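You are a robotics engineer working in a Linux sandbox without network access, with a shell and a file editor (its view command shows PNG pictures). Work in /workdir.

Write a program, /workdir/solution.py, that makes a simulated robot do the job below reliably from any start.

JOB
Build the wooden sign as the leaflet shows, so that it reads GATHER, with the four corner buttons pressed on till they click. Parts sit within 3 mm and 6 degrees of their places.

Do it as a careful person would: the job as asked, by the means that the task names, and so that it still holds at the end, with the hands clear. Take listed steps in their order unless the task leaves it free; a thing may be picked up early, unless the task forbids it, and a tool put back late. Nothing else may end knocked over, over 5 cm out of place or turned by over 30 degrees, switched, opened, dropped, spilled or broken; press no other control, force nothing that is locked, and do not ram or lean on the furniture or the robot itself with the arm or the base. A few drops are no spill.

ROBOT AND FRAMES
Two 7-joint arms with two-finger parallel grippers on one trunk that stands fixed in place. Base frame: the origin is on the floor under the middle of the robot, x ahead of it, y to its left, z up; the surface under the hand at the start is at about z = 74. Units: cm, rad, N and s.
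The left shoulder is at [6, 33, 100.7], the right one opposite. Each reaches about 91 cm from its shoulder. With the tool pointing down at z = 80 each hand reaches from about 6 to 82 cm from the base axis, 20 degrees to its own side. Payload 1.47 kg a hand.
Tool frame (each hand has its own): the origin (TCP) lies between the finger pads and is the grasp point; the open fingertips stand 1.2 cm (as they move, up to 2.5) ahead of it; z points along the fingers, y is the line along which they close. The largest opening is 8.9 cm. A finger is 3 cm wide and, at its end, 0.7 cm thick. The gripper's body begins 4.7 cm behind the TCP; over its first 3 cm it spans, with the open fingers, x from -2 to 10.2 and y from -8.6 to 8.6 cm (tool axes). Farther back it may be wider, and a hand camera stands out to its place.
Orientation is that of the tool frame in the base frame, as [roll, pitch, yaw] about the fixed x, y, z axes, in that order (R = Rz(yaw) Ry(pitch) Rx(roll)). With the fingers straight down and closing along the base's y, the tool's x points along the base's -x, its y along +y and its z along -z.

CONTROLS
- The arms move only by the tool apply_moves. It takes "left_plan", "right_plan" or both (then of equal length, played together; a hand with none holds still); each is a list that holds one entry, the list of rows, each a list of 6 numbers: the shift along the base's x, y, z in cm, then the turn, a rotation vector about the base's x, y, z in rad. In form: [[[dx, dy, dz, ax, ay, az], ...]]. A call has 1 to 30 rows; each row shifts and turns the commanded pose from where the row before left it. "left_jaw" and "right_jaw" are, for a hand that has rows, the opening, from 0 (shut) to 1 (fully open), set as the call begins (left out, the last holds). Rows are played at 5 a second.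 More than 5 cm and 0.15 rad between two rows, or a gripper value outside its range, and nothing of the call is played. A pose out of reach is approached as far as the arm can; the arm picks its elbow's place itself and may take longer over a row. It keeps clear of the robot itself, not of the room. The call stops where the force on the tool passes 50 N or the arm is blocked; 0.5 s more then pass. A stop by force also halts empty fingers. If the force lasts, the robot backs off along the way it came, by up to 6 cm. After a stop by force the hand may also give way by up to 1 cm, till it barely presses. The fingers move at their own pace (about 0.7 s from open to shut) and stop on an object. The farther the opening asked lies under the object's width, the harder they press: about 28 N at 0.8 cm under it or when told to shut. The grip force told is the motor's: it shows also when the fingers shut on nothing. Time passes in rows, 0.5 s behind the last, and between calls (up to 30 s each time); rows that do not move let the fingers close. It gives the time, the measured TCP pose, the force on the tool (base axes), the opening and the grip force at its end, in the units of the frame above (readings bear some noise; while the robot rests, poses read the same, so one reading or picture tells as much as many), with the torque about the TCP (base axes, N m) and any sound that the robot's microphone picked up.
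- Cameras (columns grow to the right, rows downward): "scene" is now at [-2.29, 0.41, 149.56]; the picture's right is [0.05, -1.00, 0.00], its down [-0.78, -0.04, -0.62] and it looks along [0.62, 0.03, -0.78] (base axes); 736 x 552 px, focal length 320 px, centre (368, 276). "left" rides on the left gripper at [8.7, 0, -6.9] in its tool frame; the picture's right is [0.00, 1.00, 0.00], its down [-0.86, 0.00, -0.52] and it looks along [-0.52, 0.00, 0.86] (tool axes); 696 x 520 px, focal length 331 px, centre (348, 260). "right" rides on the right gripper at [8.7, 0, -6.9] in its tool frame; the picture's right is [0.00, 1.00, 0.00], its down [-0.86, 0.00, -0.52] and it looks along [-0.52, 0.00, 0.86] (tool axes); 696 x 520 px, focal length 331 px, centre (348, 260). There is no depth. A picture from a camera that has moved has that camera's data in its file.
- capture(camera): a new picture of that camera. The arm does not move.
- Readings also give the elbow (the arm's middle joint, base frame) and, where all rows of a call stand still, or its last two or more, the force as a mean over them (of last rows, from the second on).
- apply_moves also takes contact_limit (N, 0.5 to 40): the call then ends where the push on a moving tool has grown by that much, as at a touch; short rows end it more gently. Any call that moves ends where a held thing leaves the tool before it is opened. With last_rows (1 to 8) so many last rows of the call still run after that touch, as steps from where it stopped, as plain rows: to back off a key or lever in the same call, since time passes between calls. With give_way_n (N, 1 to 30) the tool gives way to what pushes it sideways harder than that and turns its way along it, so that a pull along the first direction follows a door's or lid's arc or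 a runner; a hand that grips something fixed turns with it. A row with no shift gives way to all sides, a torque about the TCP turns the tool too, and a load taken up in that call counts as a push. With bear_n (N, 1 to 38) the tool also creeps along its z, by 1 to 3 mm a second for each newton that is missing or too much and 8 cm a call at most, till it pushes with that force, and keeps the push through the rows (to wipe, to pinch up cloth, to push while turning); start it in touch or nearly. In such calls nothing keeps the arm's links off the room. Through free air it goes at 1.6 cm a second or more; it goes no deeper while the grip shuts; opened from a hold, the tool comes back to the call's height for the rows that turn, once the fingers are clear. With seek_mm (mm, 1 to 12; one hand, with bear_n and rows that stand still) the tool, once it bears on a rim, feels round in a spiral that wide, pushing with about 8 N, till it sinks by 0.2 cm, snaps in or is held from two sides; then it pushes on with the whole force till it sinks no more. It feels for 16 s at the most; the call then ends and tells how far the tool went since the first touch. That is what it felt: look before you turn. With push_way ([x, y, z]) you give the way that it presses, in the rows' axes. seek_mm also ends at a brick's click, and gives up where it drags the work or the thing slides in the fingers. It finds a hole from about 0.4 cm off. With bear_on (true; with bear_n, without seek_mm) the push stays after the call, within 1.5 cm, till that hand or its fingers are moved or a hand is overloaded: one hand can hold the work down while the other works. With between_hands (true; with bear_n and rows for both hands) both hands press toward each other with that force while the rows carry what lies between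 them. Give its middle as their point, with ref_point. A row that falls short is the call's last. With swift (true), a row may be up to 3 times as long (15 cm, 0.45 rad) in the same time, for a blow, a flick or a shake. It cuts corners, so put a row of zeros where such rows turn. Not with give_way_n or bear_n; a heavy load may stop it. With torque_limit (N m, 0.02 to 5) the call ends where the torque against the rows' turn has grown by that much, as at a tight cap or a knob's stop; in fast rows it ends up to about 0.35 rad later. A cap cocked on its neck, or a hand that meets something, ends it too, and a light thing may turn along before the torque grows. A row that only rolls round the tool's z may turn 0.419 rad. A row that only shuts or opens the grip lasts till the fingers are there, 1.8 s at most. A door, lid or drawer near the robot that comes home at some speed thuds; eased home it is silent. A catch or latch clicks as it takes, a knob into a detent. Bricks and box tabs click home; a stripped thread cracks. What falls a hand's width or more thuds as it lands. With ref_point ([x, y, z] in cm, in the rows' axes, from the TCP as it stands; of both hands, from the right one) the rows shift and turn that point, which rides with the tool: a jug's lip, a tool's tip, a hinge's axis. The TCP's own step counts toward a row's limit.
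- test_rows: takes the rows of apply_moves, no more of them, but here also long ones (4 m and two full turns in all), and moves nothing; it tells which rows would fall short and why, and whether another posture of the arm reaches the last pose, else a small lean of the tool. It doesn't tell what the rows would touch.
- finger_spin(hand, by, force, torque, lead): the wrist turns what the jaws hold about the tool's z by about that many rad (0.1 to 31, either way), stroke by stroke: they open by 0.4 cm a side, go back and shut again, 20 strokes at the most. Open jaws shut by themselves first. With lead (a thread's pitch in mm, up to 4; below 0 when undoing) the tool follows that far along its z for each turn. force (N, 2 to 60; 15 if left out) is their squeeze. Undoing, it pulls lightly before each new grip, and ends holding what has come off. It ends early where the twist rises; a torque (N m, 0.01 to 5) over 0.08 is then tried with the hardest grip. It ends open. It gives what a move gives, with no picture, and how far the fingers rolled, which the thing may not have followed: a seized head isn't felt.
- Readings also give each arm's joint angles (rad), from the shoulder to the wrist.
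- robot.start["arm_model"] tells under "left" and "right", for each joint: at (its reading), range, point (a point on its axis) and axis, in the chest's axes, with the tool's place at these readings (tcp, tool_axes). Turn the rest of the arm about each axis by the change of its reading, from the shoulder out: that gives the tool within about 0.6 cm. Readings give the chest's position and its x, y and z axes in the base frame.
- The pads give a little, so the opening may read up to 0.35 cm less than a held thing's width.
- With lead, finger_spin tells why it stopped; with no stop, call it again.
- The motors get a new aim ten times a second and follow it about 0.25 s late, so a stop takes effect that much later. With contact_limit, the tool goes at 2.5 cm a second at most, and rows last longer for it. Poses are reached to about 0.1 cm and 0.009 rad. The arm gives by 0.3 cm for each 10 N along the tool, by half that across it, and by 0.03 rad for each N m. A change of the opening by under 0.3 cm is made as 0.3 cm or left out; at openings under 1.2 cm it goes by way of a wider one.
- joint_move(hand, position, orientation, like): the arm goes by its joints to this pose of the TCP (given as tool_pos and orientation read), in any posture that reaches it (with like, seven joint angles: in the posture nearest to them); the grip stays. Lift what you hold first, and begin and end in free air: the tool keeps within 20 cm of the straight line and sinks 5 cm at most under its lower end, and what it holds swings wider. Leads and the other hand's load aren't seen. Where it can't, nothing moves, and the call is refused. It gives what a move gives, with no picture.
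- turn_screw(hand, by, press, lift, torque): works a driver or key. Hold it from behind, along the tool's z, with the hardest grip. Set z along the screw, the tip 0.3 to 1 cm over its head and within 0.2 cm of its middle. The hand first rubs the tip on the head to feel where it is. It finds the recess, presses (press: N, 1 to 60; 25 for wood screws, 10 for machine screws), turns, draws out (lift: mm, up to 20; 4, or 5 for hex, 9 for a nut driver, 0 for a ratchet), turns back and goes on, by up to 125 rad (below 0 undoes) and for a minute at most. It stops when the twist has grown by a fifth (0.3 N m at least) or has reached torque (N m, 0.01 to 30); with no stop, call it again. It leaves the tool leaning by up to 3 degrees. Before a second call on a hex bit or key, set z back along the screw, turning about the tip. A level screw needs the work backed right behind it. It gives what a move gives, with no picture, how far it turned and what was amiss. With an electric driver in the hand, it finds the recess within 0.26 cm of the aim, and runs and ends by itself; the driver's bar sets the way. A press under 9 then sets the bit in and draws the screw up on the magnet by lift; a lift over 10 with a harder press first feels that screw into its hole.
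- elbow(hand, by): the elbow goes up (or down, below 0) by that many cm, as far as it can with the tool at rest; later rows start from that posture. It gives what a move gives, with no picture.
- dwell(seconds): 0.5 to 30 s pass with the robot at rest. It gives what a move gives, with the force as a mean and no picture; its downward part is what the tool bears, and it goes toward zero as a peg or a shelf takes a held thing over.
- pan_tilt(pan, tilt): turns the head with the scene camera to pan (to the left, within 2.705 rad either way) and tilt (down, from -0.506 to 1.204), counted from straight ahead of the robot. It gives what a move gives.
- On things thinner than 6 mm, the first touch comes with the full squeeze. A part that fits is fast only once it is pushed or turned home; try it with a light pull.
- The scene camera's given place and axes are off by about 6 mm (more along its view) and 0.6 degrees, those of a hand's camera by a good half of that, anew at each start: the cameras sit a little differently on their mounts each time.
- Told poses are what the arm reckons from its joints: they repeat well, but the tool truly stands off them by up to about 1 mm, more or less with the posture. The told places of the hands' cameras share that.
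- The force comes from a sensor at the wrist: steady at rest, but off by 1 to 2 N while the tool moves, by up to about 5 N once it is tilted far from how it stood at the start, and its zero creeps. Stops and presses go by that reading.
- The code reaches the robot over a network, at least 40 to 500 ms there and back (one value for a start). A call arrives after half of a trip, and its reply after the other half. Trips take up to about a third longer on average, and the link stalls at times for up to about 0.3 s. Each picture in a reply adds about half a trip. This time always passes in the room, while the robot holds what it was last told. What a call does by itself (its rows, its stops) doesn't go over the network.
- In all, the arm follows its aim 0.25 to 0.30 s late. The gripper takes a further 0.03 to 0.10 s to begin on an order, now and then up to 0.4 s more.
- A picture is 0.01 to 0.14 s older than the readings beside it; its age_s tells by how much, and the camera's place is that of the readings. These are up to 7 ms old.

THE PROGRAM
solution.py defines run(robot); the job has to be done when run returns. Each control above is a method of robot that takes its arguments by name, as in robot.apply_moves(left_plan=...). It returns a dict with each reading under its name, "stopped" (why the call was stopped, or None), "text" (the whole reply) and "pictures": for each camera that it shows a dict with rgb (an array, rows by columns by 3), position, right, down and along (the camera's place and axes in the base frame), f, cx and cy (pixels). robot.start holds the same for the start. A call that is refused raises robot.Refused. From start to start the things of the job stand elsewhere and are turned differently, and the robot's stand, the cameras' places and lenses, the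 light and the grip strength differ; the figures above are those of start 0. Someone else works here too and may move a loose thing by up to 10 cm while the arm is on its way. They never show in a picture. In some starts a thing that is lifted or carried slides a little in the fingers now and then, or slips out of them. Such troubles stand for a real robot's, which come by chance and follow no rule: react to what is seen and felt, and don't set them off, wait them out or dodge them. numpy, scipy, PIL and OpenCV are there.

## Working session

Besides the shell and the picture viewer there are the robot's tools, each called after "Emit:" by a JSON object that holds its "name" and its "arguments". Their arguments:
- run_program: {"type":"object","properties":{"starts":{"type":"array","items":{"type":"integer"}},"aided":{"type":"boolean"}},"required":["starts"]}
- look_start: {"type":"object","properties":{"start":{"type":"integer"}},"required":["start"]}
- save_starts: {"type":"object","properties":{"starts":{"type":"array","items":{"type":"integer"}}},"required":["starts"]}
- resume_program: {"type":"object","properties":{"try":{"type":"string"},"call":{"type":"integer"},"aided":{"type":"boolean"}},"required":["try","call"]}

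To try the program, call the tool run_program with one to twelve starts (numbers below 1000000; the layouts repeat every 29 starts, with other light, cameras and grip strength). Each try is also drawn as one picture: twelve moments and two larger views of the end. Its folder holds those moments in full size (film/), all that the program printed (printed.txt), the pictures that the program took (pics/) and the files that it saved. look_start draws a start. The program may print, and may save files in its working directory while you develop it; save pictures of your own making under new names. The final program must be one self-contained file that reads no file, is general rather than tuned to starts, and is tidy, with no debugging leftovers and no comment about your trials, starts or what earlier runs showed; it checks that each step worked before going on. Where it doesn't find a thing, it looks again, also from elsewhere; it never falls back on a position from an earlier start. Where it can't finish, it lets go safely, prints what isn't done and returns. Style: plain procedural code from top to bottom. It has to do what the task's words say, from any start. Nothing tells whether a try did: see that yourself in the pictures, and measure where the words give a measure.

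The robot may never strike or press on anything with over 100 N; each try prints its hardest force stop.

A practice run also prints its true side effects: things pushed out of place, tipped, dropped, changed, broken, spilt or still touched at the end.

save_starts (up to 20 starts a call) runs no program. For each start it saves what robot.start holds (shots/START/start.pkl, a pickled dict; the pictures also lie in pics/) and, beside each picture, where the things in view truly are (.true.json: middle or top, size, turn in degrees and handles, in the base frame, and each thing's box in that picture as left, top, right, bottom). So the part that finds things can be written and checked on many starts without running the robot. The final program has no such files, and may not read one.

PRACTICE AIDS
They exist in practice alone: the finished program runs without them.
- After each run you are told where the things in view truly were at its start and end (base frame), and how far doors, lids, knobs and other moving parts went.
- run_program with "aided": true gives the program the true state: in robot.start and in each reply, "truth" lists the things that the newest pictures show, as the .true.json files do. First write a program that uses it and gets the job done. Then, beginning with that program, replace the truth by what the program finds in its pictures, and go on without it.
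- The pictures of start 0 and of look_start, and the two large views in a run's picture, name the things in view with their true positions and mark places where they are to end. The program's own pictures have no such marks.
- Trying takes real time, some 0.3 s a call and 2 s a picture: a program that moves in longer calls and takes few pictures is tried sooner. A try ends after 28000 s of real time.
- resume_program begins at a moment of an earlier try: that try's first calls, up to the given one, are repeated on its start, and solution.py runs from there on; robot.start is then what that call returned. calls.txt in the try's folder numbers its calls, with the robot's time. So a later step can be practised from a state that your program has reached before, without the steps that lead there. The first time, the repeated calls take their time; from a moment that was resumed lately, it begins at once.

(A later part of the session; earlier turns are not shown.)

```bash
cd /workdir; cat src/7_work.py; cat dev/debug.py
```

```text
# ---------------------------------------------------------------- taking, carrying and putting down

def within_reach(hand, T):
    back = np.r_[np.cos(bearing(hand, T)), np.sin(bearing(hand, T)), 0]
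    return next((frame(-d * back) @ T for d in range(10) if strain(hand, frame(-d * back) @ T) < 1), T)


def close_on(hand, part, hold, opening):
    """Looks at the part from afar and from close by, and shuts the fingers on it.
    Gives the tool's pose then, or None if the part or the way down to it was not as expected."""
    travel(hand, within_reach(hand, raised(pose(part) @ hold, 13)), WIDEST)
    if home_in([look(hand)], part, False) < 0.45:
        return None
    over = SHAPES[part['kind']]['boxes'][:, 1, 2].max() + 0.4
    if not travel(hand, raised(pose(part) @ hold, over), opening, 2.5):
        return None
    view = look(hand)
    fit([view], [part], [part], (6, 3, 1.5))
    lay(part, pose(part))
    if agreement([view], part, not is_long(part['kind'])) < 0.4:
        return None
    skew = frame((tool(hand) - pose(view))[:3, 3])
    travel(hand, skew @ raised(pose(part) @ hold, over))
    if not rise(hand, (skew @ pose(part) @ hold - tool(hand))[2, 3], 0.3, contact_limit=6):
        return None
    set_jaw(hand, 0)
    return inv(skew) @ tool(hand)


def pick_up(grip):
    hand, part = grip['hand'], grip['part']
    at = close_on(hand, part, grip['held'] @ grip['hold'], grip['opening'])
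    if at is None:
        return False
    width = reading(hand, 'grip_width')
    loosely = grip['askew'] and part['kind'] in OUTLINES
    if not (3.5 < width < 6.5 if loosely else abs(width - 2 * SHAPES[part['kind']]['half'][1]) < 0.4):
        set_jaw(hand, grip['opening'])
        return False
    x, _, z = (inv(at) @ pose(part) @ grip['held'] @ grip['hold'])[:3, 3]
    rehang(part, node(at, ARM, hand=hand), frame((x, 0, z)) @ inv(grip['hold']), GRIPPED)
    part['state'] = 'held'
    return rise(hand, CARRY) and holding(grip)


def holding(grip):
    return reading(grip['hand'], 'grip_width') > 1.2


def carry(grip, goal):
    """Carries the part at its height to over `goal`, turning it only near the robot's middle."""
    hand, start = grip['hand'], tool(grip['hand'])
    end = goal @ inv(grip['part']['home'])
    end[2, 3] += pose(now['table'])[2, 3] + CARRY - goal[2, 3]
    far = 56 + 15 * np.arccos(-start[2, 2].clip(-1, 1))
    wide = 25 if is_long(grip['part']['kind']) else 45
    stops = []
    for T, sideways in ((start, 99), (start, wide), (end, wide), (end, 99)):
        stop = T.copy()
        stop[:2, 3] = min(T[0, 3], far), np.clip(T[1, 3], -sideways, sideways)
        stops.append(stop)
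    for stop in stops:
        if norm(stop - tool(hand)) > 1 or norm(turn_of(stop @ inv(tool(hand)))) > 0.1:
            travel(hand, stop, pace=3.5)
        if not holding(grip):
            return False
    return travel(hand, end, pace=3.5) and holding(grip)


def put_down(grip, spot):
    """Sets the held part on the table; tells whether it got down to it."""
    hand, part = grip['hand'], grip['part']
    if not carry(grip, spot):
        return False
    height = (tool(hand) @ part['home'] - spot)[2, 3]
    if rise(hand, 0.4 - height, 0.4, contact_limit=5):
        rise(hand, -0.6, 0.1, contact_limit=4)
    if (tool(hand) @ part['home'] - spot)[2, 3] > 0.7:
        rise(hand, CARRY - (tool(hand) @ part['home'] - spot)[2, 3])
        return False
    let_go(grip)
    lay(part, spot)
    rise(hand, 12, 3)
    set_jaw(hand, WIDEST)
    if not search([look(hand)], part) if grip['askew'] else home_in([look(hand)], part, False) < 0.45:
        part['state'] = 'lost'
    return True


def let_go(grip):
    set_jaw(grip['hand'], reading(grip['hand'], 'grip_width') + 0.8)


def tidy_up(grip):
    """After a mishap: frees the hand, setting down what it still holds, and looks the table over again."""
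    hand, part = grip['hand'], grip['part']
    part['failures'] += 1
    for _ in range(4):
        if part['state'] == 'held' and holding(grip):
            spots, costs = free_spots(part, [hand], now['keep clear'])
            spots = np.vstack([spots, spots + (0, 0, np.pi)])
            costs = np.tile(costs, 2) + np.random.rand(len(spots))
            spots = [on_table(*spot) for spot in spots[np.argsort(costs)[:200]]]
            put_down(grip, next((T for T in spots if strain(hand, T @ grip['hold']) < 1), spots[0]))
    if part['state'] == 'held':
        part['state'] = 'lost'
    for each in HANDS:
        rest(each)
    take_stock(tour(OVERVIEW))


def park(part, hands):
    """Moves a loose part to a free place; tells whether it tried."""
    grip = plan_parking(part, hands, now['keep clear'])
    if grip is None:
        return False
    if pick_up(grip) and put_down(grip, grip['spot']):
        rest(grip['hand'])
    else:
        tidy_up(grip)
    return True


# ---------------------------------------------------------------- bringing the backer within reach

def draw_backer(site):
    """Slides the backer to the site, pinching a corner post and the peg beside it."""
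    backer, options = parts[0], []
    for x, y, heading in lattice((-15, 15), (-3.3, 3.3), (0, np.pi)):
        hold = pointing((x, y, 1.05 + fingertip(7.2)), heading)
        room = gap(apply(pose(backer) @ hold, hand_points(7.9)), backer)
        for hand in HANDS:
            effort = strain(hand, pose(backer) @ hold) + strain(hand, on_table(*site) @ hold)
            options.append((effort + 5 * max(0, 0.4 - room) + 0.1 * y, hand, hold))
    cost, hand, hold = min(options, key=lambda option: option[0])
    at = close_on(hand, backer, hold, 8.1) if cost < np.inf else None
    if at is not None:
        if abs(reading(hand, 'grip_width') - 7.1) < 0.4:
            goal = on_table(*site) @ inv(pose(backer)) @ tool(hand)
            travel(hand, raised(goal, (tool(hand) - goal)[2, 3]), pace=0.5, contact_limit=15)
            lay(backer, tool(hand) @ inv(at) @ pose(backer))
        set_jaw(hand, 8.1)
    rest(hand)


def prepare_site(slots):
    """Clears a place that both hands reach and draws the backer there; tells whether it lies well."""
    backer, site = parts[0], None
    for _ in range(25):
        if backer['state'] == 'lost':
            return False
        if np.sin(angle_of(pose(backer))) > 0:
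            lay(backer, pose(backer) @ flat(0, 0, 0, np.pi))
        site = choose_site(slots) if site is None else site
        start = spot_of(pose(backer))
        if site is None or norm((start - site) * (1, 1, 15)) < 1.5:
            now['keep clear'] = np.uint8(distance_to(swept(start, start)) < 1.2)
            return site is not None
        now['keep clear'] = np.uint8((distance_to(swept(start, site)) < 0.5) | (distance_to(swept(site, site)) < 1.2))
        blocking = sorted(in_the_way(site), key=lambda part: -SHAPES[part['kind']]['half'][0])
        if blocking:
            if not any(park(part, HANDS if is_long(part['kind']) else [nearer_hand(pose(part))]) for part in blocking):
                return False
        else:
            draw_backer(site)
            take_stock(tour(OVERVIEW))
    return False


# ---------------------------------------------------------------- fitting a part to the sign

def seat_of(grip):
    """Where the part is to sit; the letters go by the white slat's pegs."""
    if grip['part']['kind'] in OUTLINES:
        return pose(parts[1]) @ inv(parts[1]['home']) @ grip['place']
    return pose(parts[0]) @ grip['place']


def watch(grip):
    """Sets the free hand's camera over its end of a long part's place."""
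    hand = OTHER[grip['hand']]
    side = np.array([0, SIDE[hand], 0])
    target = max(apply(seat_of(grip), [(-14, 0, 2), (14, 0, 2)]), key=lambda point: point @ side)
    eye = target + 16 * side + (8, 0, 23)
    along = (target - eye) / norm(target - eye)
    right = np.cross((-1, 0, 0), along)
    C = frame(eye)
    C[:3, :3] = np.c_[right / norm(right), np.cross(along, right / norm(right)), along]
    travel(hand, C @ inv(MOUNT))


def study(grip):
    """Fits the part and the sign to new pictures; tells whether both are borne out."""
    part, backer = grip['part'], parts[0]
    views = [look(grip['hand'])] + ([look(OTHER[grip['hand']])] if is_long(part['kind']) else [])
    things = [other for other in members(backer) if other is not part] + [part]
    fit(views, things, things + views, (6, 4, 2.5, 1.5, 1.5))
    lay(backer, pose(backer))
    return agreement(views, part) > 0.4 and agreement(views, backer) > 0.1


def misfit(part, goal):
    """How far the part's corners are from where `goal` has them."""
    if part['kind'] == 'button':
        return norm((pose(part) - goal)[:3, 3])
    corners = np.c_[oblong(*SHAPES[part['kind']]['half']), np.zeros(4)]
    return norm(apply(pose(part), corners) - apply(goal, corners), axis=1).max()


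def correction(hand, part, goal):
    """The row, in whole steps of the arm, that brings the held part nearest to `goal`."""
    start, T = Rotation.from_matrix(tool(hand)[:3, :3]), pose(part)
    wanted = turn_of(goal @ inv(T)) * (1, 1, part['kind'] != 'button')
    steps = wrap((Rotation.from_rotvec(wanted) * start).as_euler('xyz') - start.as_euler('xyz')) / TURN_STEP
    steps = np.rint(steps) * (abs(steps) > 0.6)
    turn = Rotation.from_euler('xyz', start.as_euler('xyz') + steps * TURN_STEP) * start.inv()
    tcp = pose(part['parent'])[:3, 3]
    steps = (goal[:3, 3] - tcp - turn.apply(T[:3, 3] - tcp)) / STEP
    return np.r_[np.rint(steps) * (abs(steps) > 0.55) * STEP, turn.as_rotvec()]


def line_up(grip, height):
    """Brings the part, as last studied, to `height` over its seat, and looks and corrects till it is there."""
    hand, part = grip['hand'], grip['part']
    for _ in range(4):
        row = correction(hand, part, raised(seat_of(grip), height))
        if norm(row) < 1e-6:
            break
        count = int(max(norm(row[:3]), 20 * norm(row[3:]))) + 1
        play(hand, [row / count] * count)
        if not holding(grip) or not study(grip):
            return False
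    return True


def height_of(grip):
    return (pose(grip['part']) - seat_of(grip))[2, 3]


def sink(grip, ledges):
    """Lowers the lined-up part, wiggling it past each ledge; tells whether it went all the way."""
    hand, part = grip['hand'], grip['part']
    circle = STEP * np.array([(1, 0), (1, 1), (0, 1), (-1, 1), (-1, 0), (-1, -1), (0, -1), (1, -1)])
    floor = 0.3 if part['kind'] == 'button' else grip['drop']
    path, start = [np.zeros(3)], height_of(grip)
    for step in range(1, int((start - floor) / STEP) + 2):
        if any(-0.45 < start - step * STEP - ledge < 0.1 for ledge in ledges):
            path += [np.r_[circle[(len(path) + k) % 8], -step * STEP] for k in range(4)]
        else:
            path.append(np.array([0, 0, -step * STEP]))
    path.append(path[-1] * UP)
    play(hand, [np.r_[step, 0, 0, 0] for step in np.diff(path, axis=0)], contact_limit=12)
    return holding(grip) and study(grip) and misfit(part, raised(seat_of(grip), floor)) < 0.3


def press(grip, along, force):
    """Pushes the fitted part down with the shut fingertips, this far from its middle."""
    hand, kind = grip['hand'], grip['part']['kind']
    hold = grip_pose(kind, along, 0 if grip['hold'][0, 0] > 0 else np.pi, 0)
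    hold[2, 3] = SHAPES[kind]['height'] + fingertip(0)
    goal = seat_of(grip) @ hold
    if travel(hand, raised(goal, 5), 0):
        travel(hand, raised(goal, 0.8), pace=0.4, contact_limit=force / 2)
        rise(hand, (goal - tool(hand))[2, 3] - 0.03 * force - 0.2, 0.1, contact_limit=force)
        travel(hand, raised(goal, 7), pace=1)
    set_jaw(hand, WIDEST)


def sits_well(grip):
    """Looks whether the part that was let go sits in its place."""
    part = grip['part']
    rehang(part, parts[0], grip['place'], (0.05, 0.05, 0.4, 0.05, 0.05, 0.02))
    part['state'] = 'placed'
    seen = study(grip) and misfit(part, seat_of(grip)) < 0.3
    rehang(part, parts[0], grip['place'], SEATED)
    return seen


def put_on(grip, slot):
    """Takes the held part to its slot and fits it; tells whether it sits there."""
    hand, part, kind, clicks = grip['hand'], grip['part'], slot['kind'], now['clicks']
    if not carry(grip, seat_of(grip)):
        return False
    if is_long(kind):
        watch(grip)
    over = max(slot['ledges'][0] + 0.4, 1.9 if kind in OUTLINES else 0)
    for _ in range(4):
        if not study(grip) or not line_up(grip, over + 0.8) or not line_up(grip, over):
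            return False
        if sink(grip, slot['ledges']):
            break
        if not holding(grip):
            return False
        rise(hand, over + 0.8 - height_of(grip), 0.3)
    else:
        return False
    if kind == 'button':
        rise(hand, -1.1, 0.1, contact_limit=30)
    let_go(grip)
    part['state'] = 'lost'
    rise(hand, 7, 1)
    set_jaw(hand, WIDEST)
    for force in (25, 38) if kind == 'button' else ():
        if now['clicks'] == clicks:
            press(grip, 0, force)
    if not sits_well(grip):
        for along in (-10, 10, 0) if is_long(kind) else (0,):
            press(grip, along, 8)
        if not sits_well(grip):
            part['state'] = 'lost'
    return part['state'] == 'placed'


def fill(slot):
    """Puts a part of the right kind in this slot; tells whether it did."""
    for _ in range(10):
        if any(part['state'] == 'lost' for part in parts):
            take_stock(tour(OVERVIEW))
        grip = plan_fitting(slot)
        if grip is None:
            loose = [part for part in parts if part['kind'] == slot['kind'] and part['state'] == 'loose']
            if not any(park(part, [nearer_hand(pose(parts[0]) @ slot['place'])]) for part in loose):
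                return False
        elif pick_up(grip) and put_on(grip, slot):
            rest(OTHER[grip['hand']]) if is_long(slot['kind']) else None
            rest(grip['hand'])
            return True
        else:
            tidy_up(grip)
    return False


def run(robot):
    now.clear()
    now.update(robot=robot, reading=robot.start, wall=55, clicks=0, table=node(flat(0, 0, 74), (1e-4, 1e-4, 1, 0.001, 0.001, 1e-6)))
    slots = make_slots()
    parts[:] = [node(np.eye(4), LYING, kind=kind, state='lost', failures=0)
                for kind in ['backer'] + [slot['kind'] for slot in slots]]
    for hand in HANDS:
        rest(hand)
    survey()
    if not prepare_site(slots):
        print('The backer could not be brought within reach.')
        return
    for slot in slots:
        if not fill(slot):
            print('Not done:', slot['kind'])
            return


# ================= development only
import pickle, time, traceback, copy
np.set_printoptions(precision=3, suppress=True, linewidth=200)
DBG = dict(n=0, log=[], truth=None, views=[], calls=0)
NAMES={'sign backer':'backer','white slat':'white slat','teal slat':'teal slat','long frame rail':'long rail','short frame rail':'short rail','gold corner button':'button','red letter':'G','orange letter':'A','yellow letter':'T','green letter':'H','blue letter':'E','purple letter':'R'}
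OUT = open('dbg.txt', 'w')
def say(*a):
    print('%5.0f #%d' % (now['reading']['t'], DBG['calls']), *a, file=OUT, flush=True)
def brief(*a):
    say(*a); DBG.setdefault('brief', []).append(' '.join(str(x) for x in a))
def hook(name, after=None, before=None):
    f = globals()[name]
    def g(*a, **k):
        if before: before(*a, **k)
        r = f(*a, **k)
        if after: after(r, *a, **k)
        return r
    globals()[name] = g
def a_view(v, hand, picture, opening):
    v['id'] = DBG['n']; DBG['n'] += 1; v['rgb'] = picture['rgb']
    cv2.imwrite('v%03d.png' % v['id'], picture['rgb'][..., ::-1])
    DBG['log'].append(dict(h=hand, pic={k: x for k, x in picture.items() if k != 'rgb'}, r={k: x for k, x in now['reading'].items() if k not in ('pictures', 'text', 'arm_model')}))
    DBG['views'] = DBG['views'][-1:] + [v]
hook('make_view', a_view)
def light(n, memo):
    if n is None: return None
    if id(n) not in memo:
        memo[id(n)] = {k: copy.deepcopy(x) for k, x in n.items() if k not in ('parent', 'slopes', 'grain', 'tint', 'rgb')}
        memo[id(n)]['parent'] = light(n['parent'], memo)
    return memo[id(n)]
def state():
    memo = {}
    return dict(parts=[light(p, memo) for p in parts], table=light(now['table'], memo), mounts={h: light(m, memo) for h, m in now['mounts'].items()}, tint=now.get('table tint'))
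def a_look(v, hand): DBG['log'][-1]['state'] = state()
hook('look', a_look)
def a_play(r, hand, rows, opening=None, **o):
    R = now['reading']
    if R['stopped'] and 'left the tool' in R['stopped']: brief('  SLIP', [p['kind'] for p in parts if p['state'] == 'held'], R[hand + '_tool_pos'])
    if R['stopped'] and 'blocked' in R['stopped']: brief('  BLOCKED', hand, R['stopped'][30:90])
    if not r or 'contact_limit' in o:
        say('  play', hand, len(rows), np.sum(rows, 0) if len(rows) else '', o, 'z', R[hand + '_tool_pos'][2], 'F', R[hand + '_wrist_force'], 'T', R[hand + '_torque'], 'w', R[hand + '_grip_width'], (R['stopped'] or '')[:75])
hook('play', a_play)
def a_travel(r, hand, goal, *a, **k):
    if not r: brief('  TRAVEL SHORT', hand, goal[:3, 3], (tool(hand) - goal)[:3, 3], turn_of(tool(hand) @ inv(goal)), reading(hand, 'joint angles'), now['reading']['stopped'])
hook('travel', a_travel)
hook('home_in', lambda r, views, part, any_: say('  home_in', part['kind'], 'v', [v['id'] for v in views], '%.2f' % r, spot_of(pose(part))) if len(views) == 1 or r < .55 else None)
hook('search', lambda r, views, part: say('  search', part['kind'], r, spot_of(pose(part))) if now.get('off limits') is not None or not r else None)
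def b_pick(g):
    say('PICK', g['part']['kind'], g['hand'], spot_of(pose(g['part'])), 'hold', g['hold'][:3, 3], 'tilt %.2f' % np.arccos(-g['hold'][2, 2].clip(-1, 1)), 'askew', g['askew'], 'cost %.1f %.1f' % (g['cost'], g['crowding']), 'open %.1f' % g['opening'], 'spot' in g and spot_of(g['spot']), g.get('drop'))
hook('pick_up', lambda r, g: (say if r else brief)('  picked' if r else 'PICK FAILED', g['part']['kind'], reading(g['hand'], 'grip_width'), reading(g['hand'], 'joint angles')), b_pick)
hook('put_down', lambda r, g, s: (say if r else brief)('  put_down', g['part']['kind'], r))
hook('tidy_up', None, lambda g: brief('TIDY', g['part']['kind'], g['part']['state']))
hook('choose_site', lambda r, s: say('SITE', r, spot_of(pose(parts[0])), [p['kind'] for p in in_the_way(r)] if r is not None else ''))
hook('draw_backer', lambda r, s: say('DRAWN', spot_of(pose(parts[0]))))
hook('survey', lambda r: say('SURVEY', pose(now['table'])[2], [m['shift'] for m in now['mounts'].values()], [p['kind'] for p in parts if p['state'] == 'lost']))
def a_study(r, g):
    p = g['part']; views = DBG['views'][-2:] if is_long(p['kind']) else DBG['views'][-1:]
    e = inv(seat_of(g)) @ pose(p)
    say('  study', r, 'v', [v['id'] for v in views], 'err', e[:3, 3], np.degrees(turn_of(e)).round(2), 'inhand', p['shift'][:3], np.degrees(p['shift'][3:]).round(2), 'agree %.2f %.2f' % (agreement(views, p), agreement(views, parts[0])), 'sign', spot_of(pose(parts[0])) * (1, 1, 57.296))
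hook('study', a_study)
hook('sink', lambda r, g, e: None if r else brief('  SINK FAILED', g['part']['kind']))
hook('sits_well', lambda r, g: None if r else brief('  NOT SEATED', g['part']['kind']))
hook('press', None, lambda g, a, f: brief('  PRESS', g['part']['kind'], a, f))
hook('put_on', lambda r, g, s: (say if r else brief)('  put_on', g['part']['kind'], r))
_run = run
def run(robot):
    for name in ('apply_moves', 'capture', 'joint_move', 'dwell'):
        def counted(*a, _f=getattr(robot, name), **k):
            DBG['calls'] += 1
            r = _f(*a, **k)
            for line in r.get('text', '').splitlines():
                if any(w in line.lower() for w in ('sound', 'click', 'thud', 'heard')): say('  SOUND', line, [k for k in r if 'sound' in k])
            return r
        setattr(robot, name, counted)
    t0 = time.process_time()
    try:
        _run(robot)
    except Exception:
        print(traceback.format_exc()[-900:])
    pickle.dump(DBG['log'], open('log.pkl', 'wb'))
    print('\n'.join(x[:110] for x in DBG.get('brief', [])[:10]))
    print('placed', sum(p['state'] == 'placed' for p in parts), 'pics', DBG['n'], 'cpu %.0f' % (time.process_time() - t0))
```

```bash
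cd /workdir; ls runs/016_start0 runs/016_start0/* | head -40; cat runs/016_start0/dbg.txt 2>/dev/null | head -30; tail -5 runs/016_start0/calls.txt; cat runs/016_start0/printed.txt
```

```text
runs/016_start0/calls.txt
runs/016_start0/dbg.txt
runs/016_start0/film.png
runs/016_start0/printed.txt
runs/016_start0/solution.py
runs/016_start0/v000.png
runs/016_start0/v001.png
runs/016_start0/v002.png
runs/016_start0/v003.png
runs/016_start0/v004.png
runs/016_start0/v005.png
runs/016_start0/v006.png
runs/016_start0/v007.png
runs/016_start0/v008.png
runs/016_start0/v009.png
runs/016_start0/v010.png
runs/016_start0/v011.png
runs/016_start0/v012.png
runs/016_start0/v013.png
runs/016_start0/v014.png
runs/016_start0/v015.png

runs/016_start0:
calls.txt
dbg.txt
film
film.png
pics
printed.txt
solution.py
v000.png
v001.png
v002.png
v003.png
v004.png
v005.png
v006.png
v007.png
v008.png
v009.png
38 86.3 s apply_moves
39 86.7 s capture
40 88.5 s apply_moves
41 93.3 s apply_moves
42 96.0 s joint_move
```

```bash
cd /workdir; f=$(find runs/016_start27 -name dbg.txt); grep -n -v "study\|  play" $f | tail -70 | cut -c1-220
```

```text
153:  923 #517   put_on short rail True
154:  929 #520 PICK button right [ 47.503 -40.674   0.269] hold [0.    0.    2.998] tilt 0.00 askew False cost 0.0 0.0 open 3.2 False 0
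155:  931 #522   home_in button v [149] 0.82 [ 47.41  -40.684  -0.015]
157:  943 #529   picked button 1.96 [0.089, 0.061, -0.271, 2.409, 0.026, 0.67, -0.031]
164:  962 #542   SOUND heard: snap []
167:  975 #548   put_on button True
168:  981 #550 PICK button right [ 48.693 -35.372   0.361] hold [0.    0.    2.998] tilt 0.00 askew False cost 0.0 0.0 open 3.2 False 0
169:  983 #552   home_in button v [157] 0.70 [ 48.616 -35.399   0.509]
171:  995 #559   picked button 1.96 [0.077, 0.08, -0.131, 2.382, 0.019, 0.679, -0.806]
178: 1014 #571   SOUND heard: snap []
181: 1026 #577   put_on button True
182: 1032 #579 PICK button right [ 68.074 -28.024  -1.715] hold [0.    0.    2.998] tilt 0.00 askew False cost 0.0 0.0 open 3.2 False 0
183: 1036 #581   home_in button v [165] 0.63 [ 68.067 -28.048  -1.319]
185: 1047 #588   picked button 1.96 [0.061, 0.653, 0.021, 1.518, -0.014, 0.972, -0.377]
194: 1072 #605   SOUND heard: snap []
197: 1085 #611   put_on button True
198: 1089 #613 PICK button right [ 59.992 -25.006   0.744] hold [0.    0.    2.998] tilt 0.00 askew False cost 0.0 24.1 open 2.6 [ 68.    -27.      0.916] None
199: 1094 #615   home_in button v [175] 0.71 [ 60.004 -25.157   0.827]
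200: 1096 #616   TRAVEL SHORT right [ 60.001 -25.161  78.823] [0.209 0.011 1.177] [ 0.008 -0.004  0.002] [0.237, 0.476, -0.103, 1.916, 0.084, 0.747, -1.531] None
201: 1096 #616 PICK FAILED button 2.77 [0.237, 0.476, -0.103, 1.916, 0.084, 0.747, -1.531]
202: 1096 #616 TIDY button loose
203: 1134 #641 PICK button right [ 59.965 -25.128   0.994] hold [-0.196  0.     3.292] tilt 0.25 askew False cost 0.5 25.7 open 2.6 [ 67.    -28.      0.785] None
204: 1139 #643   home_in button v [184] 0.53 [ 59.938 -25.082   1.019]
205: 1141 #644   TRAVEL SHORT right [ 59.966 -24.892  79.116] [ 0.204 -0.058  1.154] [0.007 0.005 0.004] [-0.082, 0.564, 0.354, 1.787, -0.499, 0.981, 2.269] None
206: 1141 #644 PICK FAILED button 2.72 [-0.082, 0.564, 0.354, 1.787, -0.499, 0.981, 2.269]
207: 1141 #644 TIDY button loose
208: 1178 #669 PICK button right [ 59.987 -25.125   1.376] hold [-0.196  0.     3.292] tilt 0.25 askew False cost 0.5 25.7 open 2.6 [ 67.    -28.      1.047] None
209: 1182 #671   home_in button v [193] 0.67 [ 59.951 -25.094   1.189]
210: 1186 #672   SLIP [] [60.35, -24.82, 80.33]
212: 1186 #672   TRAVEL SHORT right [ 59.946 -24.902  79.116] [0.404 0.082 1.214] [ 0.008 -0.004  0.003] [-0.035, 0.529, 0.297, 1.838, -0.497, 0.906, 2.117] stopped in row 7 (right hand): the held thing left the tool; th
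213: 1186 #672 PICK FAILED button 2.63 [-0.035, 0.529, 0.297, 1.838, -0.497, 0.906, 2.117]
214: 1186 #672 TIDY button loose
215: 1222 #697 PICK button right [ 59.993 -25.11    1.143] hold [0.    0.    2.998] tilt 0.00 askew False cost 0.0 21.8 open 2.6 [ 67.    -26.     -0.393] None
216: 1228 #699   home_in button v [202] 0.56 [ 59.976 -25.16    1.143]
217: 1231 #700   TRAVEL SHORT right [ 59.973 -25.164  78.823] [0.087 0.024 1.187] [0.008 0.001 0.005] [0.246, 0.476, -0.113, 1.916, 0.089, 0.754, -1.461] None
218: 1231 #700 PICK FAILED button 2.32 [0.246, 0.476, -0.113, 1.916, 0.089, 0.754, -1.461]
219: 1231 #700 TIDY button loose
220: 1268 #725 PICK button right [ 60.003 -25.119   1.121] hold [0.    0.    2.998] tilt 0.00 askew False cost 0.0 22.3 open 2.6 [ 67.    -28.      0.785] None
221: 1274 #727   home_in button v [211] 0.47 [ 59.963 -25.152   1.121]
222: 1277 #728   SLIP [] [60.29, -25.25, 80.03]
224: 1277 #728   TRAVEL SHORT right [ 59.96  -25.156  78.823] [ 0.33  -0.094  1.207] [ 0.011 -0.001 -0.006] [0.244, 0.476, -0.113, 1.915, 0.093, 0.75, -1.433] stopped in row 7 (right hand): the held thing left the tool; 
225: 1277 #728 PICK FAILED button 2.55 [0.244, 0.476, -0.113, 1.915, 0.093, 0.75, -1.433]
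226: 1277 #728 TIDY button loose
227: 1315 #753 PICK button right [ 59.992 -25.128   1.352] hold [-0.196  0.     3.292] tilt 0.25 askew False cost 0.5 25.7 open 2.6 [ 68.    -26.      1.309] None
228: 1319 #755   home_in button v [220] 0.57 [ 59.907 -25.078   1.423]
229: 1322 #756   TRAVEL SHORT right [ 59.857 -24.892  79.116] [0.583 0.022 0.954] [ 0.004 -0.024 -0.007] [-0.047, 0.497, 0.297, 1.911, -0.559, 0.801, 1.953] None
230: 1322 #756 PICK FAILED button 2.72 [-0.047, 0.497, 0.297, 1.911, -0.559, 0.801, 1.953]
231: 1322 #756 TIDY button loose
232: 1358 #781 PICK button right [ 59.982 -25.135   1.792] hold [-0.196  0.     3.292] tilt 0.25 askew False cost 0.5 25.7 open 2.6 [ 68.    -27.      0.654] None
233: 1362 #783   home_in button v [229] 0.47 [ 59.926 -25.097   1.831]
234: 1364 #784   TRAVEL SHORT right [ 59.872 -24.912  79.116] [ 0.538 -0.008  0.964] [ 0.005 -0.022  0.003] [-0.045, 0.494, 0.293, 1.918, -0.557, 0.792, 1.929] None
235: 1364 #784 PICK FAILED button 2.72 [-0.045, 0.494, 0.293, 1.918, -0.557, 0.792, 1.929]
236: 1364 #784 TIDY button loose
237: 1401 #809 PICK button right [ 59.987 -25.12    1.667] hold [0.    0.    2.998] tilt 0.00 askew False cost 0.0 23.5 open 2.6 [ 67.    -28.      1.047] None
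238: 1406 #811   home_in button v [238] 0.69 [ 59.98  -25.171   1.667]
239: 1410 #812   SLIP [] [60.22, -25.18, 80.01]
241: 1410 #812   TRAVEL SHORT right [ 59.978 -25.175  78.823] [ 0.242 -0.005  1.187] [0.008 0.    0.001] [0.26, 0.478, -0.129, 1.913, 0.099, 0.754, -1.595] stopped in row 7 (right hand): the held thing left the tool; the
242: 1410 #812 PICK FAILED button 2.6 [0.26, 0.478, -0.129, 1.913, 0.099, 0.754, -1.595]
243: 1410 #812 TIDY button loose
244: 1447 #837 PICK button right [ 59.991 -25.118   1.699] hold [0.    0.    2.998] tilt 0.00 askew False cost 0.0 25.5 open 2.6 [ 68.   -27.     1.44] None
245: 1453 #839   home_in button v [247] 0.74 [ 60.014 -25.137   1.699]
246: 1456 #840   SLIP [] [60.4, -25.11, 80.0]
248: 1456 #840   TRAVEL SHORT right [ 60.011 -25.14   78.823] [0.389 0.03  1.177] [0.015 0.004 0.001] [0.265, 0.485, -0.138, 1.902, 0.117, 0.761, -1.641] stopped in row 7 (right hand): the held thing left the tool; the c
249: 1456 #840 PICK FAILED button 2.72 [0.265, 0.485, -0.138, 1.902, 0.117, 0.761, -1.641]
250: 1456 #840 TIDY button loose
251: 1494 #865 PICK button right [ 59.992 -25.111   1.848] hold [-0.196  0.     3.292] tilt 0.25 askew False cost 0.5 25.7 open 2.6 [ 68.   -27.     1.44] None
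252: 1499 #867   home_in button v [256] 0.57 [ 59.979 -25.057   1.779]
253: 1501 #868   TRAVEL SHORT right [ 60.013 -24.869  79.116] [0.237 0.029 1.174] [ 0.009 -0.001  0.004] [-0.047, 0.56, 0.316, 1.784, -0.471, 0.976, 2.279] None
254: 1501 #868 PICK FAILED button 2.69 [-0.047, 0.56, 0.316, 1.784, -0.471, 0.976, 2.279]
255: 1501 #868 TIDY button loose
```

View /workdir/runs/016_start27/v175.png

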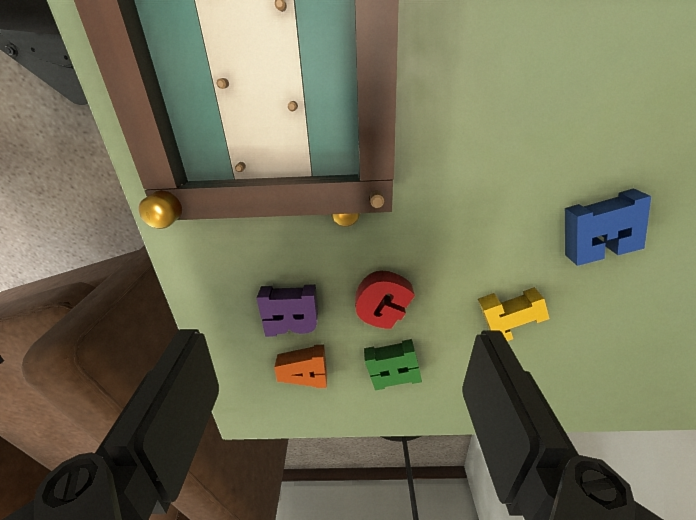

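```bash
cd /workdir; cat dev/show.py; cat dev/t3.py; cat dev/layouts.py; cat dev/sub.py; grep -n "button" runs/016_start27/dbg.txt | head -20 | cut -c1-200
```

```text
import sys
sys.path.insert(0,'dev')
exec(open('dev/off.py').read())
_L={}
def getlog(run):
    if run not in _L: _L[run]=pickle.load(open(f'runs/{run}/log.pkl','rb'))
    return _L[run]
def restore(run,i,after=0):
    """view i with the state as it was at view i+after"""
    import copy
    L=getlog(run); l=L[i]; st=copy.deepcopy(L[min(i+after,len(L)-1)]['state'])
    pic=dict(l['pic'],rgb=cv2.imread(f'runs/{run}/v{i:03d}.png')[...,::-1])
    now['mounts']=st['mounts'];now['table']=st['table'];now['table tint']=st['tint'];now['reading']=l['r']
    parts[:]=st['parts']
    v=make_view(l['h'],pic,l['r'][l['h']+'_grip_width']);v['rgb']=pic['rgb'];v['id']=i
    for p in parts:
        if p['state']=='held' and p['parent']['hand']==l['h']: p['parent']=v
    return v
def crop(v,ps,centre,size,s):
    im=draw(v,ps,s); u=project(v,np.array([centre]))[0]*s
    x0=int(np.clip(u[0]-size/2,0,im.shape[1]-size));y0=int(np.clip(u[1]-size/2,0,im.shape[0]-size))
    return im[y0:y0+size,x0:x0+size]
def sheet(ims,cols):
    ims=list(ims)+[np.zeros_like(ims[0])]*(-len(ims)%cols)
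    return np.vstack([np.hstack(ims[i:i+cols]) for i in range(0,len(ims),cols)])
if __name__=='__main__' and len(sys.argv)>2:
    ims=[]
    for a in sys.argv[2:]:
        v=restore(sys.argv[1],int(a.rstrip('r')))
        im=draw(v,[] if a.endswith('r') else [p for p in parts if p['state']!='lost'],1)
        cv2.putText(im,a,(5,20),0,.7,(0,0,255),2);ims.append(im)
    cv2.imwrite('/tmp/o.png',sheet(ims,min(len(ims),2 if len(ims)<5 else 3)))
exec(open('dev/off.py').read())
def picture(extra=[]):
    im=np.full(CELLS.shape[:2]+(3,),255,np.uint8);im[now['off limits']>0]=150
    im=cv2.resize(im,None,fx=1.5,fy=1.5)
    def poly(k,spot,c,w=1): cv2.polylines(im,[np.int32((footprint(k,spot)-CORNER)[:,::-1]/CELL*1.5)],True,c,w)
    for p in parts:
        if p['state']=='loose': poly(p['kind'],spot_of(pose(p)),(0,0,0))
    for k,s,c in extra: poly(k,s,c)
    return im[::-1,::-1]
ims=[]
for run in RUNS[int(sys.argv[1])::2]:
    f=f'/tmp/{run}.pkl'
    if not os.path.exists(f):
        L,V=load(run);newparts();map_table(V);calibrate(V)
        for p in by_size():
            if p['state']=='lost': search(V,p)
        pickle.dump((now,parts),open(f,'wb'))
    a,b=pickle.load(open(f,'rb'));now.update(a);parts[:]=b
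    for p in parts:p['failures']=0
    fixed = np.uint8(~now['bare'] & (distance_to(covered()) > 2.5))
    now['off limits'] = cv2.morphologyEx(fixed, cv2.MORPH_OPEN, np.ones((4, 4))) | (now['top'] == 0)
    if np.sin(angle_of(pose(parts[0])))>0: lay(parts[0],pose(parts[0])@flat(0,0,0,np.pi))
    t0=time.process_time();slots=make_slots();site=choose_site(slots);t1=time.process_time()
    print(run,'site',site,[p['kind'] for p in in_the_way(site)],'%.1f'%(t1-t0))
    ex=[('backer',site,(0,0,255))];im0=list(parts);start=spot_of(pose(parts[0]))
    keep=np.uint8((distance_to(swept(start,site))<.5)|(distance_to(swept(site,site))<1.2))
    for p in in_the_way(site):
        g=plan_parking(p,HANDS,keep)
        if g is None: print('  NO PARK',p['kind']);continue
        ex+=[(p['kind'],spot_of(pose(p)),(200,200,0)),(p['kind'],spot_of(g['spot']),(255,0,0))];lay(p,g['spot'])
        print('  park',p['kind'],g['hand'],'%.1f %.1f'%(g['cost'],g['crowding']),spot_of(g['spot']))
    ims.append(picture(ex));lay(parts[0],on_table(*site));out=[]
    for s in slots:
        g=plan_fitting(s)
        if g is None:
            p=[p for p in parts if p['kind']==s['kind'] and p['state']=='loose'][0]
            k=plan_parking(p,[nearer_hand(pose(parts[0])@s['place'])],keep*0)
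            if k is None: out.append('NOPARK');continue
            out.append('(fetch %.1f %.1f)'%(k['cost'],k['crowding']));lay(p,k['spot']);g=plan_fitting(s)
            if g is None: out.append('NOPLAN');continue
        out.append('%s:%s %.1f/%.1f/%.1f'%(s['kind'][:2],g['hand'][0],g['cost'],g['crowding'],g['drop']))
        rehang(g['part'],parts[0],g['place'],SEATED);g['part']['state']='placed'
    print('  ',' '.join(out),'%.1f'%(time.process_time()-t1))
cv2.imwrite(f'/tmp/p{sys.argv[1]}.png',np.vstack(ims))
import json,glob,numpy as np,cv2
def things(s):
    out=[]
    for c in ('scene','left','right'):
        for t in json.load(open(f'shots/{s}/pics/000_{c}.true.json'))['things']:
            if not any(t['name']==u['name'] and t['centre']==u['centre'] for u in out): out.append(t)
    return out
if __name__=='__main__':
    tiles=[]
    import collections
    by=collections.defaultdict(list)
    for s in range(29):
        T=things(s); im=np.full((300,480,3),255,np.uint8)
        def P(x,y): return (int(240-y*4),int(300-(x-30)*4))
        for t in T:
            by[t['name']].append(t['centre']+[t['yaw'],t['tilt']]+t['size'])
            a=np.radians(t['yaw']);R=np.array([[np.cos(a),-np.sin(a)],[np.sin(a),np.cos(a)]])
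            pts=[np.array(t['centre'][:2])+R@np.array([i*t['size'][0]/2,j*t['size'][1]/2]) for i,j in((1,1),(1,-1),(-1,-1),(-1,1))]
            col={'sign':(100,180,220),'teal':(160,160,0),'long':(30,50,100),'shor':(30,50,100),'red ':(0,0,255),'oran':(0,128,255),'yell':(0,220,220),'gree':(0,160,0),'blue':(255,0,0),'purp':(160,0,160),'whit':(180,180,180),'gold':(0,0,0)}.get(t['name'][:4],(0,0,0))
            cv2.fillPoly(im,[np.array([P(*p) for p in pts])],col)
            c=np.array(t['centre'][:2]); cv2.line(im,P(*c),P(*(c+R@[0,3])),(0,0,0),1)
        cv2.putText(im,f'{s} n={len(T)}',(5,20),0,.6,(0,0,0),1); cv2.rectangle(im,(0,0),(479,299),(0,0,0))
        tiles.append(im)
    tiles.append(tiles[0]*0)
    for k in range(2):
        cv2.imwrite(f'dev/lay{k}.png',np.vstack([np.hstack(tiles[k*15+i*3:k*15+i*3+3]) for i in range(5)]))
    for n,v in by.items():
        v=np.array(v);print(n,len(v),v.min(0),v.max(0))
def sub(f,a,b):
    s=open('src/'+f).read(); assert s.count(a)==1,(f,s.count(a),a); open('src/'+f,'w').write(s.replace(a,b))
def repl(f,name,new):
    """replace the top-level def `name` by `new`"""
    import re
    s=open('src/'+f).read(); m=re.search(r'^def %s\(.*?(?=\n\n\n|\n*\Z)'%name,s,re.S|re.M); assert m,name
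    open('src/'+f,'w').write(s[:m.start()]+new.strip('\n')+s[m.end():])
2:   86 #42 SITE [55.    -8.    -1.571] [70.982  6.653 -1.621] ['long rail', 'long rail', 'button', 'A']
27:  233 #107 PICK button right [ 62.615 -20.338   0.329] hold [0.    0.    2.998] tilt 0.00 askew False cost 0.0 0.0 open 3.2 [ 68.    -29.      0.785] None
28:  236 #109   home_in button v [25] 0.73 [ 62.047 -20.503  -0.055]
29:  239 #111 PICK FAILED button 3.16 [0.227, 0.574, -0.01, 1.791, 0.009, 0.778, 0.264]
30:  239 #111 TIDY button loose
32:  276 #136 PICK button right [ 62.654 -20.325  -0.225] hold [0.    0.    2.998] tilt 0.00 askew False cost 0.0 0.0 open 3.2 [ 68.    -28.     -1.702] None
33:  280 #138   home_in button v [35] 0.80 [ 62.603 -20.303  -0.333]
35:  292 #145   picked button 1.99 [0.218, 0.515, 0.0, 1.744, 0.005, 0.883, 1.005]
38:  312 #156   home_in button v [37] 0.89 [ 68.082 -27.934  -1.564]
39:  312 #156   put_down button True
44:  382 #193   home_in button v [46, 45, 44] 0.00 [ 67.093 -23.827   0.741]
45:  382 #193   search button True [ 59.992 -25.006   0.744]
154:  929 #520 PICK button right [ 47.503 -40.674   0.269] hold [0.    0.    2.998] tilt 0.00 askew False cost 0.0 0.0 open 3.2 False 0
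155:  931 #522   home_in button v [149] 0.82 [ 47.41  -40.684  -0.015]
157:  943 #529   picked button 1.96 [0.089, 0.061, -0.271, 2.409, 0.026, 0.67, -0.031]
167:  975 #548   put_on button True
168:  981 #550 PICK button right [ 48.693 -35.372   0.361] hold [0.    0.    2.998] tilt 0.00 askew False cost 0.0 0.0 open 3.2 False 0
169:  983 #552   home_in button v [157] 0.70 [ 48.616 -35.399   0.509]
171:  995 #559   picked button 1.96 [0.077, 0.08, -0.131, 2.382, 0.019, 0.679, -0.806]
181: 1026 #577   put_on button True
```

```bash
cd /workdir; cat dev/off.py; ls runs/016_start0/pics | head; cat runs/016_start0/pics/$(ls runs/016_start0/pics | grep json | sed -n 4p); free -m; cat runs/016_start0/calls.txt | head -50 | tr '\n' ';'
```

```text
import sys,pickle,glob,json,time,os
sys.path.insert(0,'dev')
from layouts import things
for f in sorted(glob.glob('src/[1-7]_*.py')): exec(compile(open(f).read(),f,'exec'))
np.set_printoptions(precision=3,suppress=True,linewidth=170)
now['wall']=55
def load(run):
    L=pickle.load(open(f'runs/{run}/log.pkl','rb'))
    now['mounts']={h:node(MOUNT,(.5,.5,.5,.01,.01,.01)) for h in HANDS}
    now['table']=node(flat(0,0,74),(1e-4,1e-4,1,.001,.001,1e-6))
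    V=[]
    for l in L:
        v=make_view(l['h'],l['pic'],l['r'][l['h']+'_grip_width']);v['rgb']=l['pic']['rgb'];V.append(v)
    return L,V
def draw(v,ps,s=1.5):
    im=cv2.resize(v['rgb'][...,::-1],None,fx=s,fy=s,interpolation=cv2.INTER_CUBIC)
    for p in ps:
        P,off,w,_=measure(v,p,2)
        for u,o,k in zip(project(v,P),off,w): cv2.circle(im,(int((u[0]*s-.5)*16),int((u[1]*s-.5)*16)),12,(255,0,255) if k>.1 and abs(o)<1 else (255,255,0),-1,cv2.LINE_AA,4)
    return im
RUNS=sorted(os.path.basename(r) for r in glob.glob('runs/01[01]_*'))
NAMES={'sign backer':'backer','white slat':'white slat','teal slat':'teal slat','long frame rail':'long rail','short frame rail':'short rail','gold corner button':'button','red letter':'G','orange letter':'A','yellow letter':'T','green letter':'H','blue letter':'E','purple letter':'R'}
def newparts():
    parts.clear()
    for k in ['backer','white slat']+['teal slat','long rail','short rail']*2+['button']*4+list('GATHER'): parts.append(node(np.eye(4),LYING,kind=k,state='lost'))
def check(s):
    out=[]
    T=things(s%29)
    for p in parts:
        if p['state']=='lost': out.append(p['kind']+' LOST');continue
        x=spot_of(pose(p));c=[t for t in T if NAMES[t['name']]==p['kind']]
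        t=min(c,key=lambda t:norm(x[:2]-t['centre'][:2]));d=norm(x[:2]-t['centre'][:2])
        a=wrap(x[2]-np.radians(t['yaw'])-(np.pi/2 if p['kind']=='short rail' else 0))
        if p['kind'] in('backer','long rail','short rail'): a=wrap(2*a)/2
        if p['kind']=='button': a=0
        if d>.15 or abs(a)>.03: out.append(f"{p['kind']} {x[:2].round(1)} d{d:.2f} a{np.degrees(a):.0f}")
    return out
000_left.json
000_left.png
000_right.json
000_right.png
000_scene.json
000_scene.png
008_left.json
008_left.png
011_left.json
011_left.png
{"position": [51.91, 46.95, 109.93], "right": [0.1972, -0.9804, -0.0071], "down": [-0.9698, -0.1962, 0.1443], "along": [-0.1429, -0.0216, -0.9895], "f": 331.3, "cx": 348.0, "cy": 260.0, "age_s": 0.036}               total        used        free      shared  buff/cache   available
Mem:            3984         358        3386          13         480        3626
Swap:              0           0           0
1 6.4 s apply_moves;2 7.7 s joint_move;3 14.2 s apply_moves;4 15.7 s joint_move;5 17.6 s apply_moves;6 18.1 s capture;7 20.9 s apply_moves;8 21.3 s capture;9 24.3 s apply_moves;10 24.8 s capture;11 27.6 s apply_moves;12 28.0 s capture;13 32.2 s apply_moves;14 32.6 s capture;15 35.5 s apply_moves;16 35.9 s capture;17 42.1 s apply_moves;18 42.6 s capture;19 45.2 s apply_moves;20 45.6 s capture;21 47.4 s apply_moves;22 52.2 s apply_moves;23 56.6 s joint_move;24 58.6 s apply_moves;25 59.0 s capture;26 61.8 s apply_moves;27 62.2 s capture;28 65.3 s apply_moves;29 65.7 s capture;30 68.5 s apply_moves;31 69.0 s capture;32 73.3 s apply_moves;33 73.7 s capture;34 76.6 s apply_moves;35 77.0 s capture;36 83.2 s apply_moves;37 83.7 s capture;38 86.3 s apply_moves;39 86.7 s capture;40 88.5 s apply_moves;41 93.3 s apply_moves;42 96.0 s joint_move;
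```

```bash
cd /workdir; grep -n -v "study\|  play" runs/016_start8/dbg.txt | grep -A4 "PICK T\|FAILED button" | head -70 | cut -c1-230; echo; grep -n -v "study" runs/016_start12/dbg.txt | grep -A5 "PICK E" | head -60 | cut -c1-230
```

```text
13:  157 #66 PICK FAILED button 8.89 [0.333, 0.473, 0.3, 1.627, -0.155, 1.063, 0.344]
14:  157 #66 TIDY button loose
15:  193 #90 PICK button right [55.346 -0.862  0.607] hold [0.    0.    2.998] tilt 0.00 askew False cost 0.0 0.0 open 3.2 [ 59.    -31.      0.393] None
16:  198 #92   home_in button v [28] 0.52 [55.359 -0.94   0.544]
17:  200 #94 PICK FAILED button 3.24 [0.382, 0.627, 0.223, 1.721, -0.178, 0.812, 0.141]
18:  200 #94 TIDY button loose
19:  238 #119   home_in button v [37, 33, 30] 0.00 [55.759  0.125  0.545]
20:  238 #119   search button True [54.938 -7.889  0.494]
21:  238 #119 PICK button right [54.938 -7.889  0.494] hold [0.    0.    2.998] tilt 0.00 askew False cost 0.0 0.0 open 3.2 [ 57.    -31.      0.524] None
--
226: 1215 #689 PICK T right [ 90.074 -30.521  -1.269] hold [-0.878  0.     3.111] tilt 0.90 askew True cost 4.8 0.0 open 7.2 [44. -3.  0.] None
227: 1219 #691   home_in T v [216] 0.96 [ 90.133 -30.544  -1.273]
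229: 1231 #699 PICK FAILED T 7.16 [0.208, 1.267, -0.375, 1.033, -0.546, 0.028, 1.023]
230: 1231 #699 TIDY T loose
231: 1269 #724   home_in T v [223, 224, 218] 0.44 [ 90.264 -30.702  -1.688]
--
233: 1269 #724 PICK T right [ 90.367 -30.629  -1.787] hold [ 0.878 -0.     3.111] tilt 0.90 askew True cost 4.8 0.0 open 7.2 [66.    20.    -1.702] None
234: 1274 #726   home_in T v [226] 0.91 [ 90.407 -30.615  -1.786]
236: 1286 #734 PICK FAILED T 7.13 [-0.188, 1.288, 0.428, 1.023, 0.412, 0.045, -0.963]
237: 1286 #734 TIDY T loose
238: 1325 #759   home_in backer v [234, 230, 235] 0.08 [57.183 -3.271 -1.596]
--
245: 1455 #835 PICK T right [ 90.749 -30.234  -1.165] hold [-0.878  0.     3.111] tilt 0.90 askew True cost 4.9 0.0 open 7.2 [ 66.    -46.     -1.309] None
246: 1460 #837   home_in T v [268] 0.89 [ 90.773 -30.251  -1.167]
248: 1473 #845 PICK FAILED T 7.16 [0.145, 1.281, -0.262, 1.018, -0.36, -0.03, 0.674]
249: 1473 #845 TIDY T loose
250: 1511 #870   home_in T v [275, 276, 270] 0.24 [ 91.17  -30.568  -1.52 ]
--
256: 1641 #946 PICK T right [ 91.296 -30.366  -1.673] hold [ 0.878 -0.     3.111] tilt 0.90 askew True cost 5.5 0.0 open 7.2 [ 64.    -46.     -1.571] None
257: 1646 #948   home_in T v [310] 0.91 [ 91.327 -30.34   -1.674]
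259: 1658 #956 PICK FAILED T 7.16 [-0.154, 1.347, 0.38, 0.852, 0.583, 0.223, -1.169]
260: 1658 #956 TIDY T loose
261: 1697 #981   home_in T v [317, 318, 312] 0.14 [ 91.156 -29.974  -1.406]
--
267: 1827 #1057 PICK T right [ 91.65  -30.273  -1.131] hold [-0.878  0.     3.111] tilt 0.90 askew True cost 5.3 0.0 open 7.2 [ 66.    -46.     -1.571] None
268: 1832 #1059   home_in T v [352] 0.92 [ 91.685 -30.251  -1.131]
270: 1845 #1067 PICK FAILED T 7.09 [0.105, 1.326, -0.19, 0.929, -0.271, -0.009, 0.508]
271: 1845 #1067 TIDY T loose
272: 1883 #1092   home_in T v [359, 360, 354] 0.19 [ 91.98  -30.733  -1.427]

231: 1192 #677 PICK E right [ 88.622 -19.584  -0.403] hold [-0.878  0.     3.111] tilt 0.90 askew False cost 2.3 0.8 open 5.8 [ 67.    -23.     -0.393] None
232: 1196 #679   home_in E v [209] 0.93 [ 88.637 -19.55   -0.399]
233: 1202 #683   play right 7 [ 0.   0.  -2.1  0.   0.   0. ] {'contact_limit': 6} z 78.99 F [1.5, -0.6, -0.6] T [0.0, 0.08, 0.03] w 5.81 stopped in row 4 (right hand): the force on the tool changed by as much as 
234: 1202 #683 PICK FAILED E 5.81 [0.262, 1.239, -0.072, 0.885, -1.084, 0.499, 1.515]
235: 1202 #683 TIDY E loose
236: 1240 #708 PICK E right [ 88.637 -19.562  -0.402] hold [-0.878  0.     3.111] tilt 0.90 askew False cost 2.3 0.8 open 5.8 [ 67.    -20.     -0.524] None
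237: 1244 #710   home_in E v [219] 0.92 [ 88.638 -19.595  -0.401]
238: 1250 #714   play right 7 [ 0.  0. -2.  0.  0.  0.] {'contact_limit': 6} z 78.7 F [2.2, -0.8, -0.2] T [0.04, 0.15, 0.03] w 5.81 stopped in row 5 (right hand): the force on the tool changed by as much as 
239: 1250 #714 PICK FAILED E 5.81 [0.269, 1.246, -0.082, 0.88, -1.079, 0.499, 1.52]
240: 1250 #714 TIDY E loose
241: 1288 #739 PICK E right [ 88.619 -19.584  -0.402] hold [-0.878  0.     3.111] tilt 0.90 askew False cost 2.3 0.8 open 5.8 [ 66.    -22.     -0.393] None
242: 1292 #741   home_in E v [229] 0.95 [ 88.641 -19.581  -0.404]
243: 1299 #745   play right 7 [ 0.  0. -2.  0.  0.  0.] {'contact_limit': 6} z 77.87 F [1.4, -0.9, -0.1] T [0.07, 0.11, 0.07] w 5.81 stopped in row 8 (right hand): the force on the tool changed by as much as 
244: 1299 #745 PICK FAILED E 5.81 [0.264, 1.269, -0.084, 0.864, -1.086, 0.485, 1.532]
245: 1299 #745 TIDY E loose
246: 1336 #770 PICK E right [ 88.613 -19.57   -0.403] hold [-0.878  0.     3.111] tilt 0.90 askew False cost 2.3 0.8 open 5.8 [ 65.    -22.     -0.262] None
247: 1341 #772   home_in E v [239] 0.93 [ 88.621 -19.588  -0.404]
248: 1348 #776   play right 7 [ 0.  0. -2.  0.  0.  0.] {'contact_limit': 6} z 77.41 F [1.2, -1.1, 0.0] T [0.1, 0.1, 0.11] w 5.81 stopped in row 8 (right hand): the force on the tool changed by as much as 
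249: 1348 #776 PICK FAILED E 5.81 [0.271, 1.276, -0.096, 0.862, -1.075, 0.487, 1.524]
250: 1348 #776 TIDY E loose
251: 1385 #801 PICK E right [ 88.63  -19.571  -0.401] hold [-0.878  0.     3.111] tilt 0.90 askew False cost 2.3 0.8 open 5.8 [ 67.    -22.     -0.654] None
252: 1390 #803   home_in E v [249] 0.83 [ 88.617 -19.567  -0.401]
253: 1397 #807   play right 7 [ 0.  0. -2.  0.  0.  0.] {'contact_limit': 6} z 77.31 F [0.6, -1.5, 2.8] T [0.25, 0.15, 0.13] w 5.81 
254: 1402 #810   picked E 4.6 [0.267, 1.138, -0.072, 0.956, -1.047, 0.51, 1.466]
255: 1411 #814   play right 15 [ 0.  0. -6.  0.  0.  0.] {'contact_limit': 5} z 78.11 F [1.9, -0.9, 0.9] T [0.06, 0.19, -0.03] w 4.6 stopped in row 16 (right hand): the force on the tool changed by as much as
256: 1413 #815   put_down E False
--
263: 1452 #841 PICK E right [ 66.957 -21.812  -0.273] hold [0.    0.    2.811] tilt 0.00 askew False cost 0.0 0.0 open 5.8 False 0
264: 1457 #843   home_in E v [259] 0.89 [ 66.963 -21.855  -0.273]
265: 1464 #847   play right 7 [ 0.  0. -2.  0.  0.  0.] {'contact_limit': 6} z 76.74 F [2.1, -0.4, -0.2] T [0.07, 0.32, 0.01] w 5.77 
266: 1469 #850   picked E 4.6 [0.126, 0.649, 0.072, 1.534, -0.058, 0.956, 0.49]
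273: 1496 #866   play right 35 [ 0.   0.  -1.9  0.   0.   0. ] {'contact_limit': 12} z 78.62 F [2.6, -0.5, 0.4] T [0.08, 0.38, 0.01] w 4.6 
276: 1504 #873   put_on E True
```

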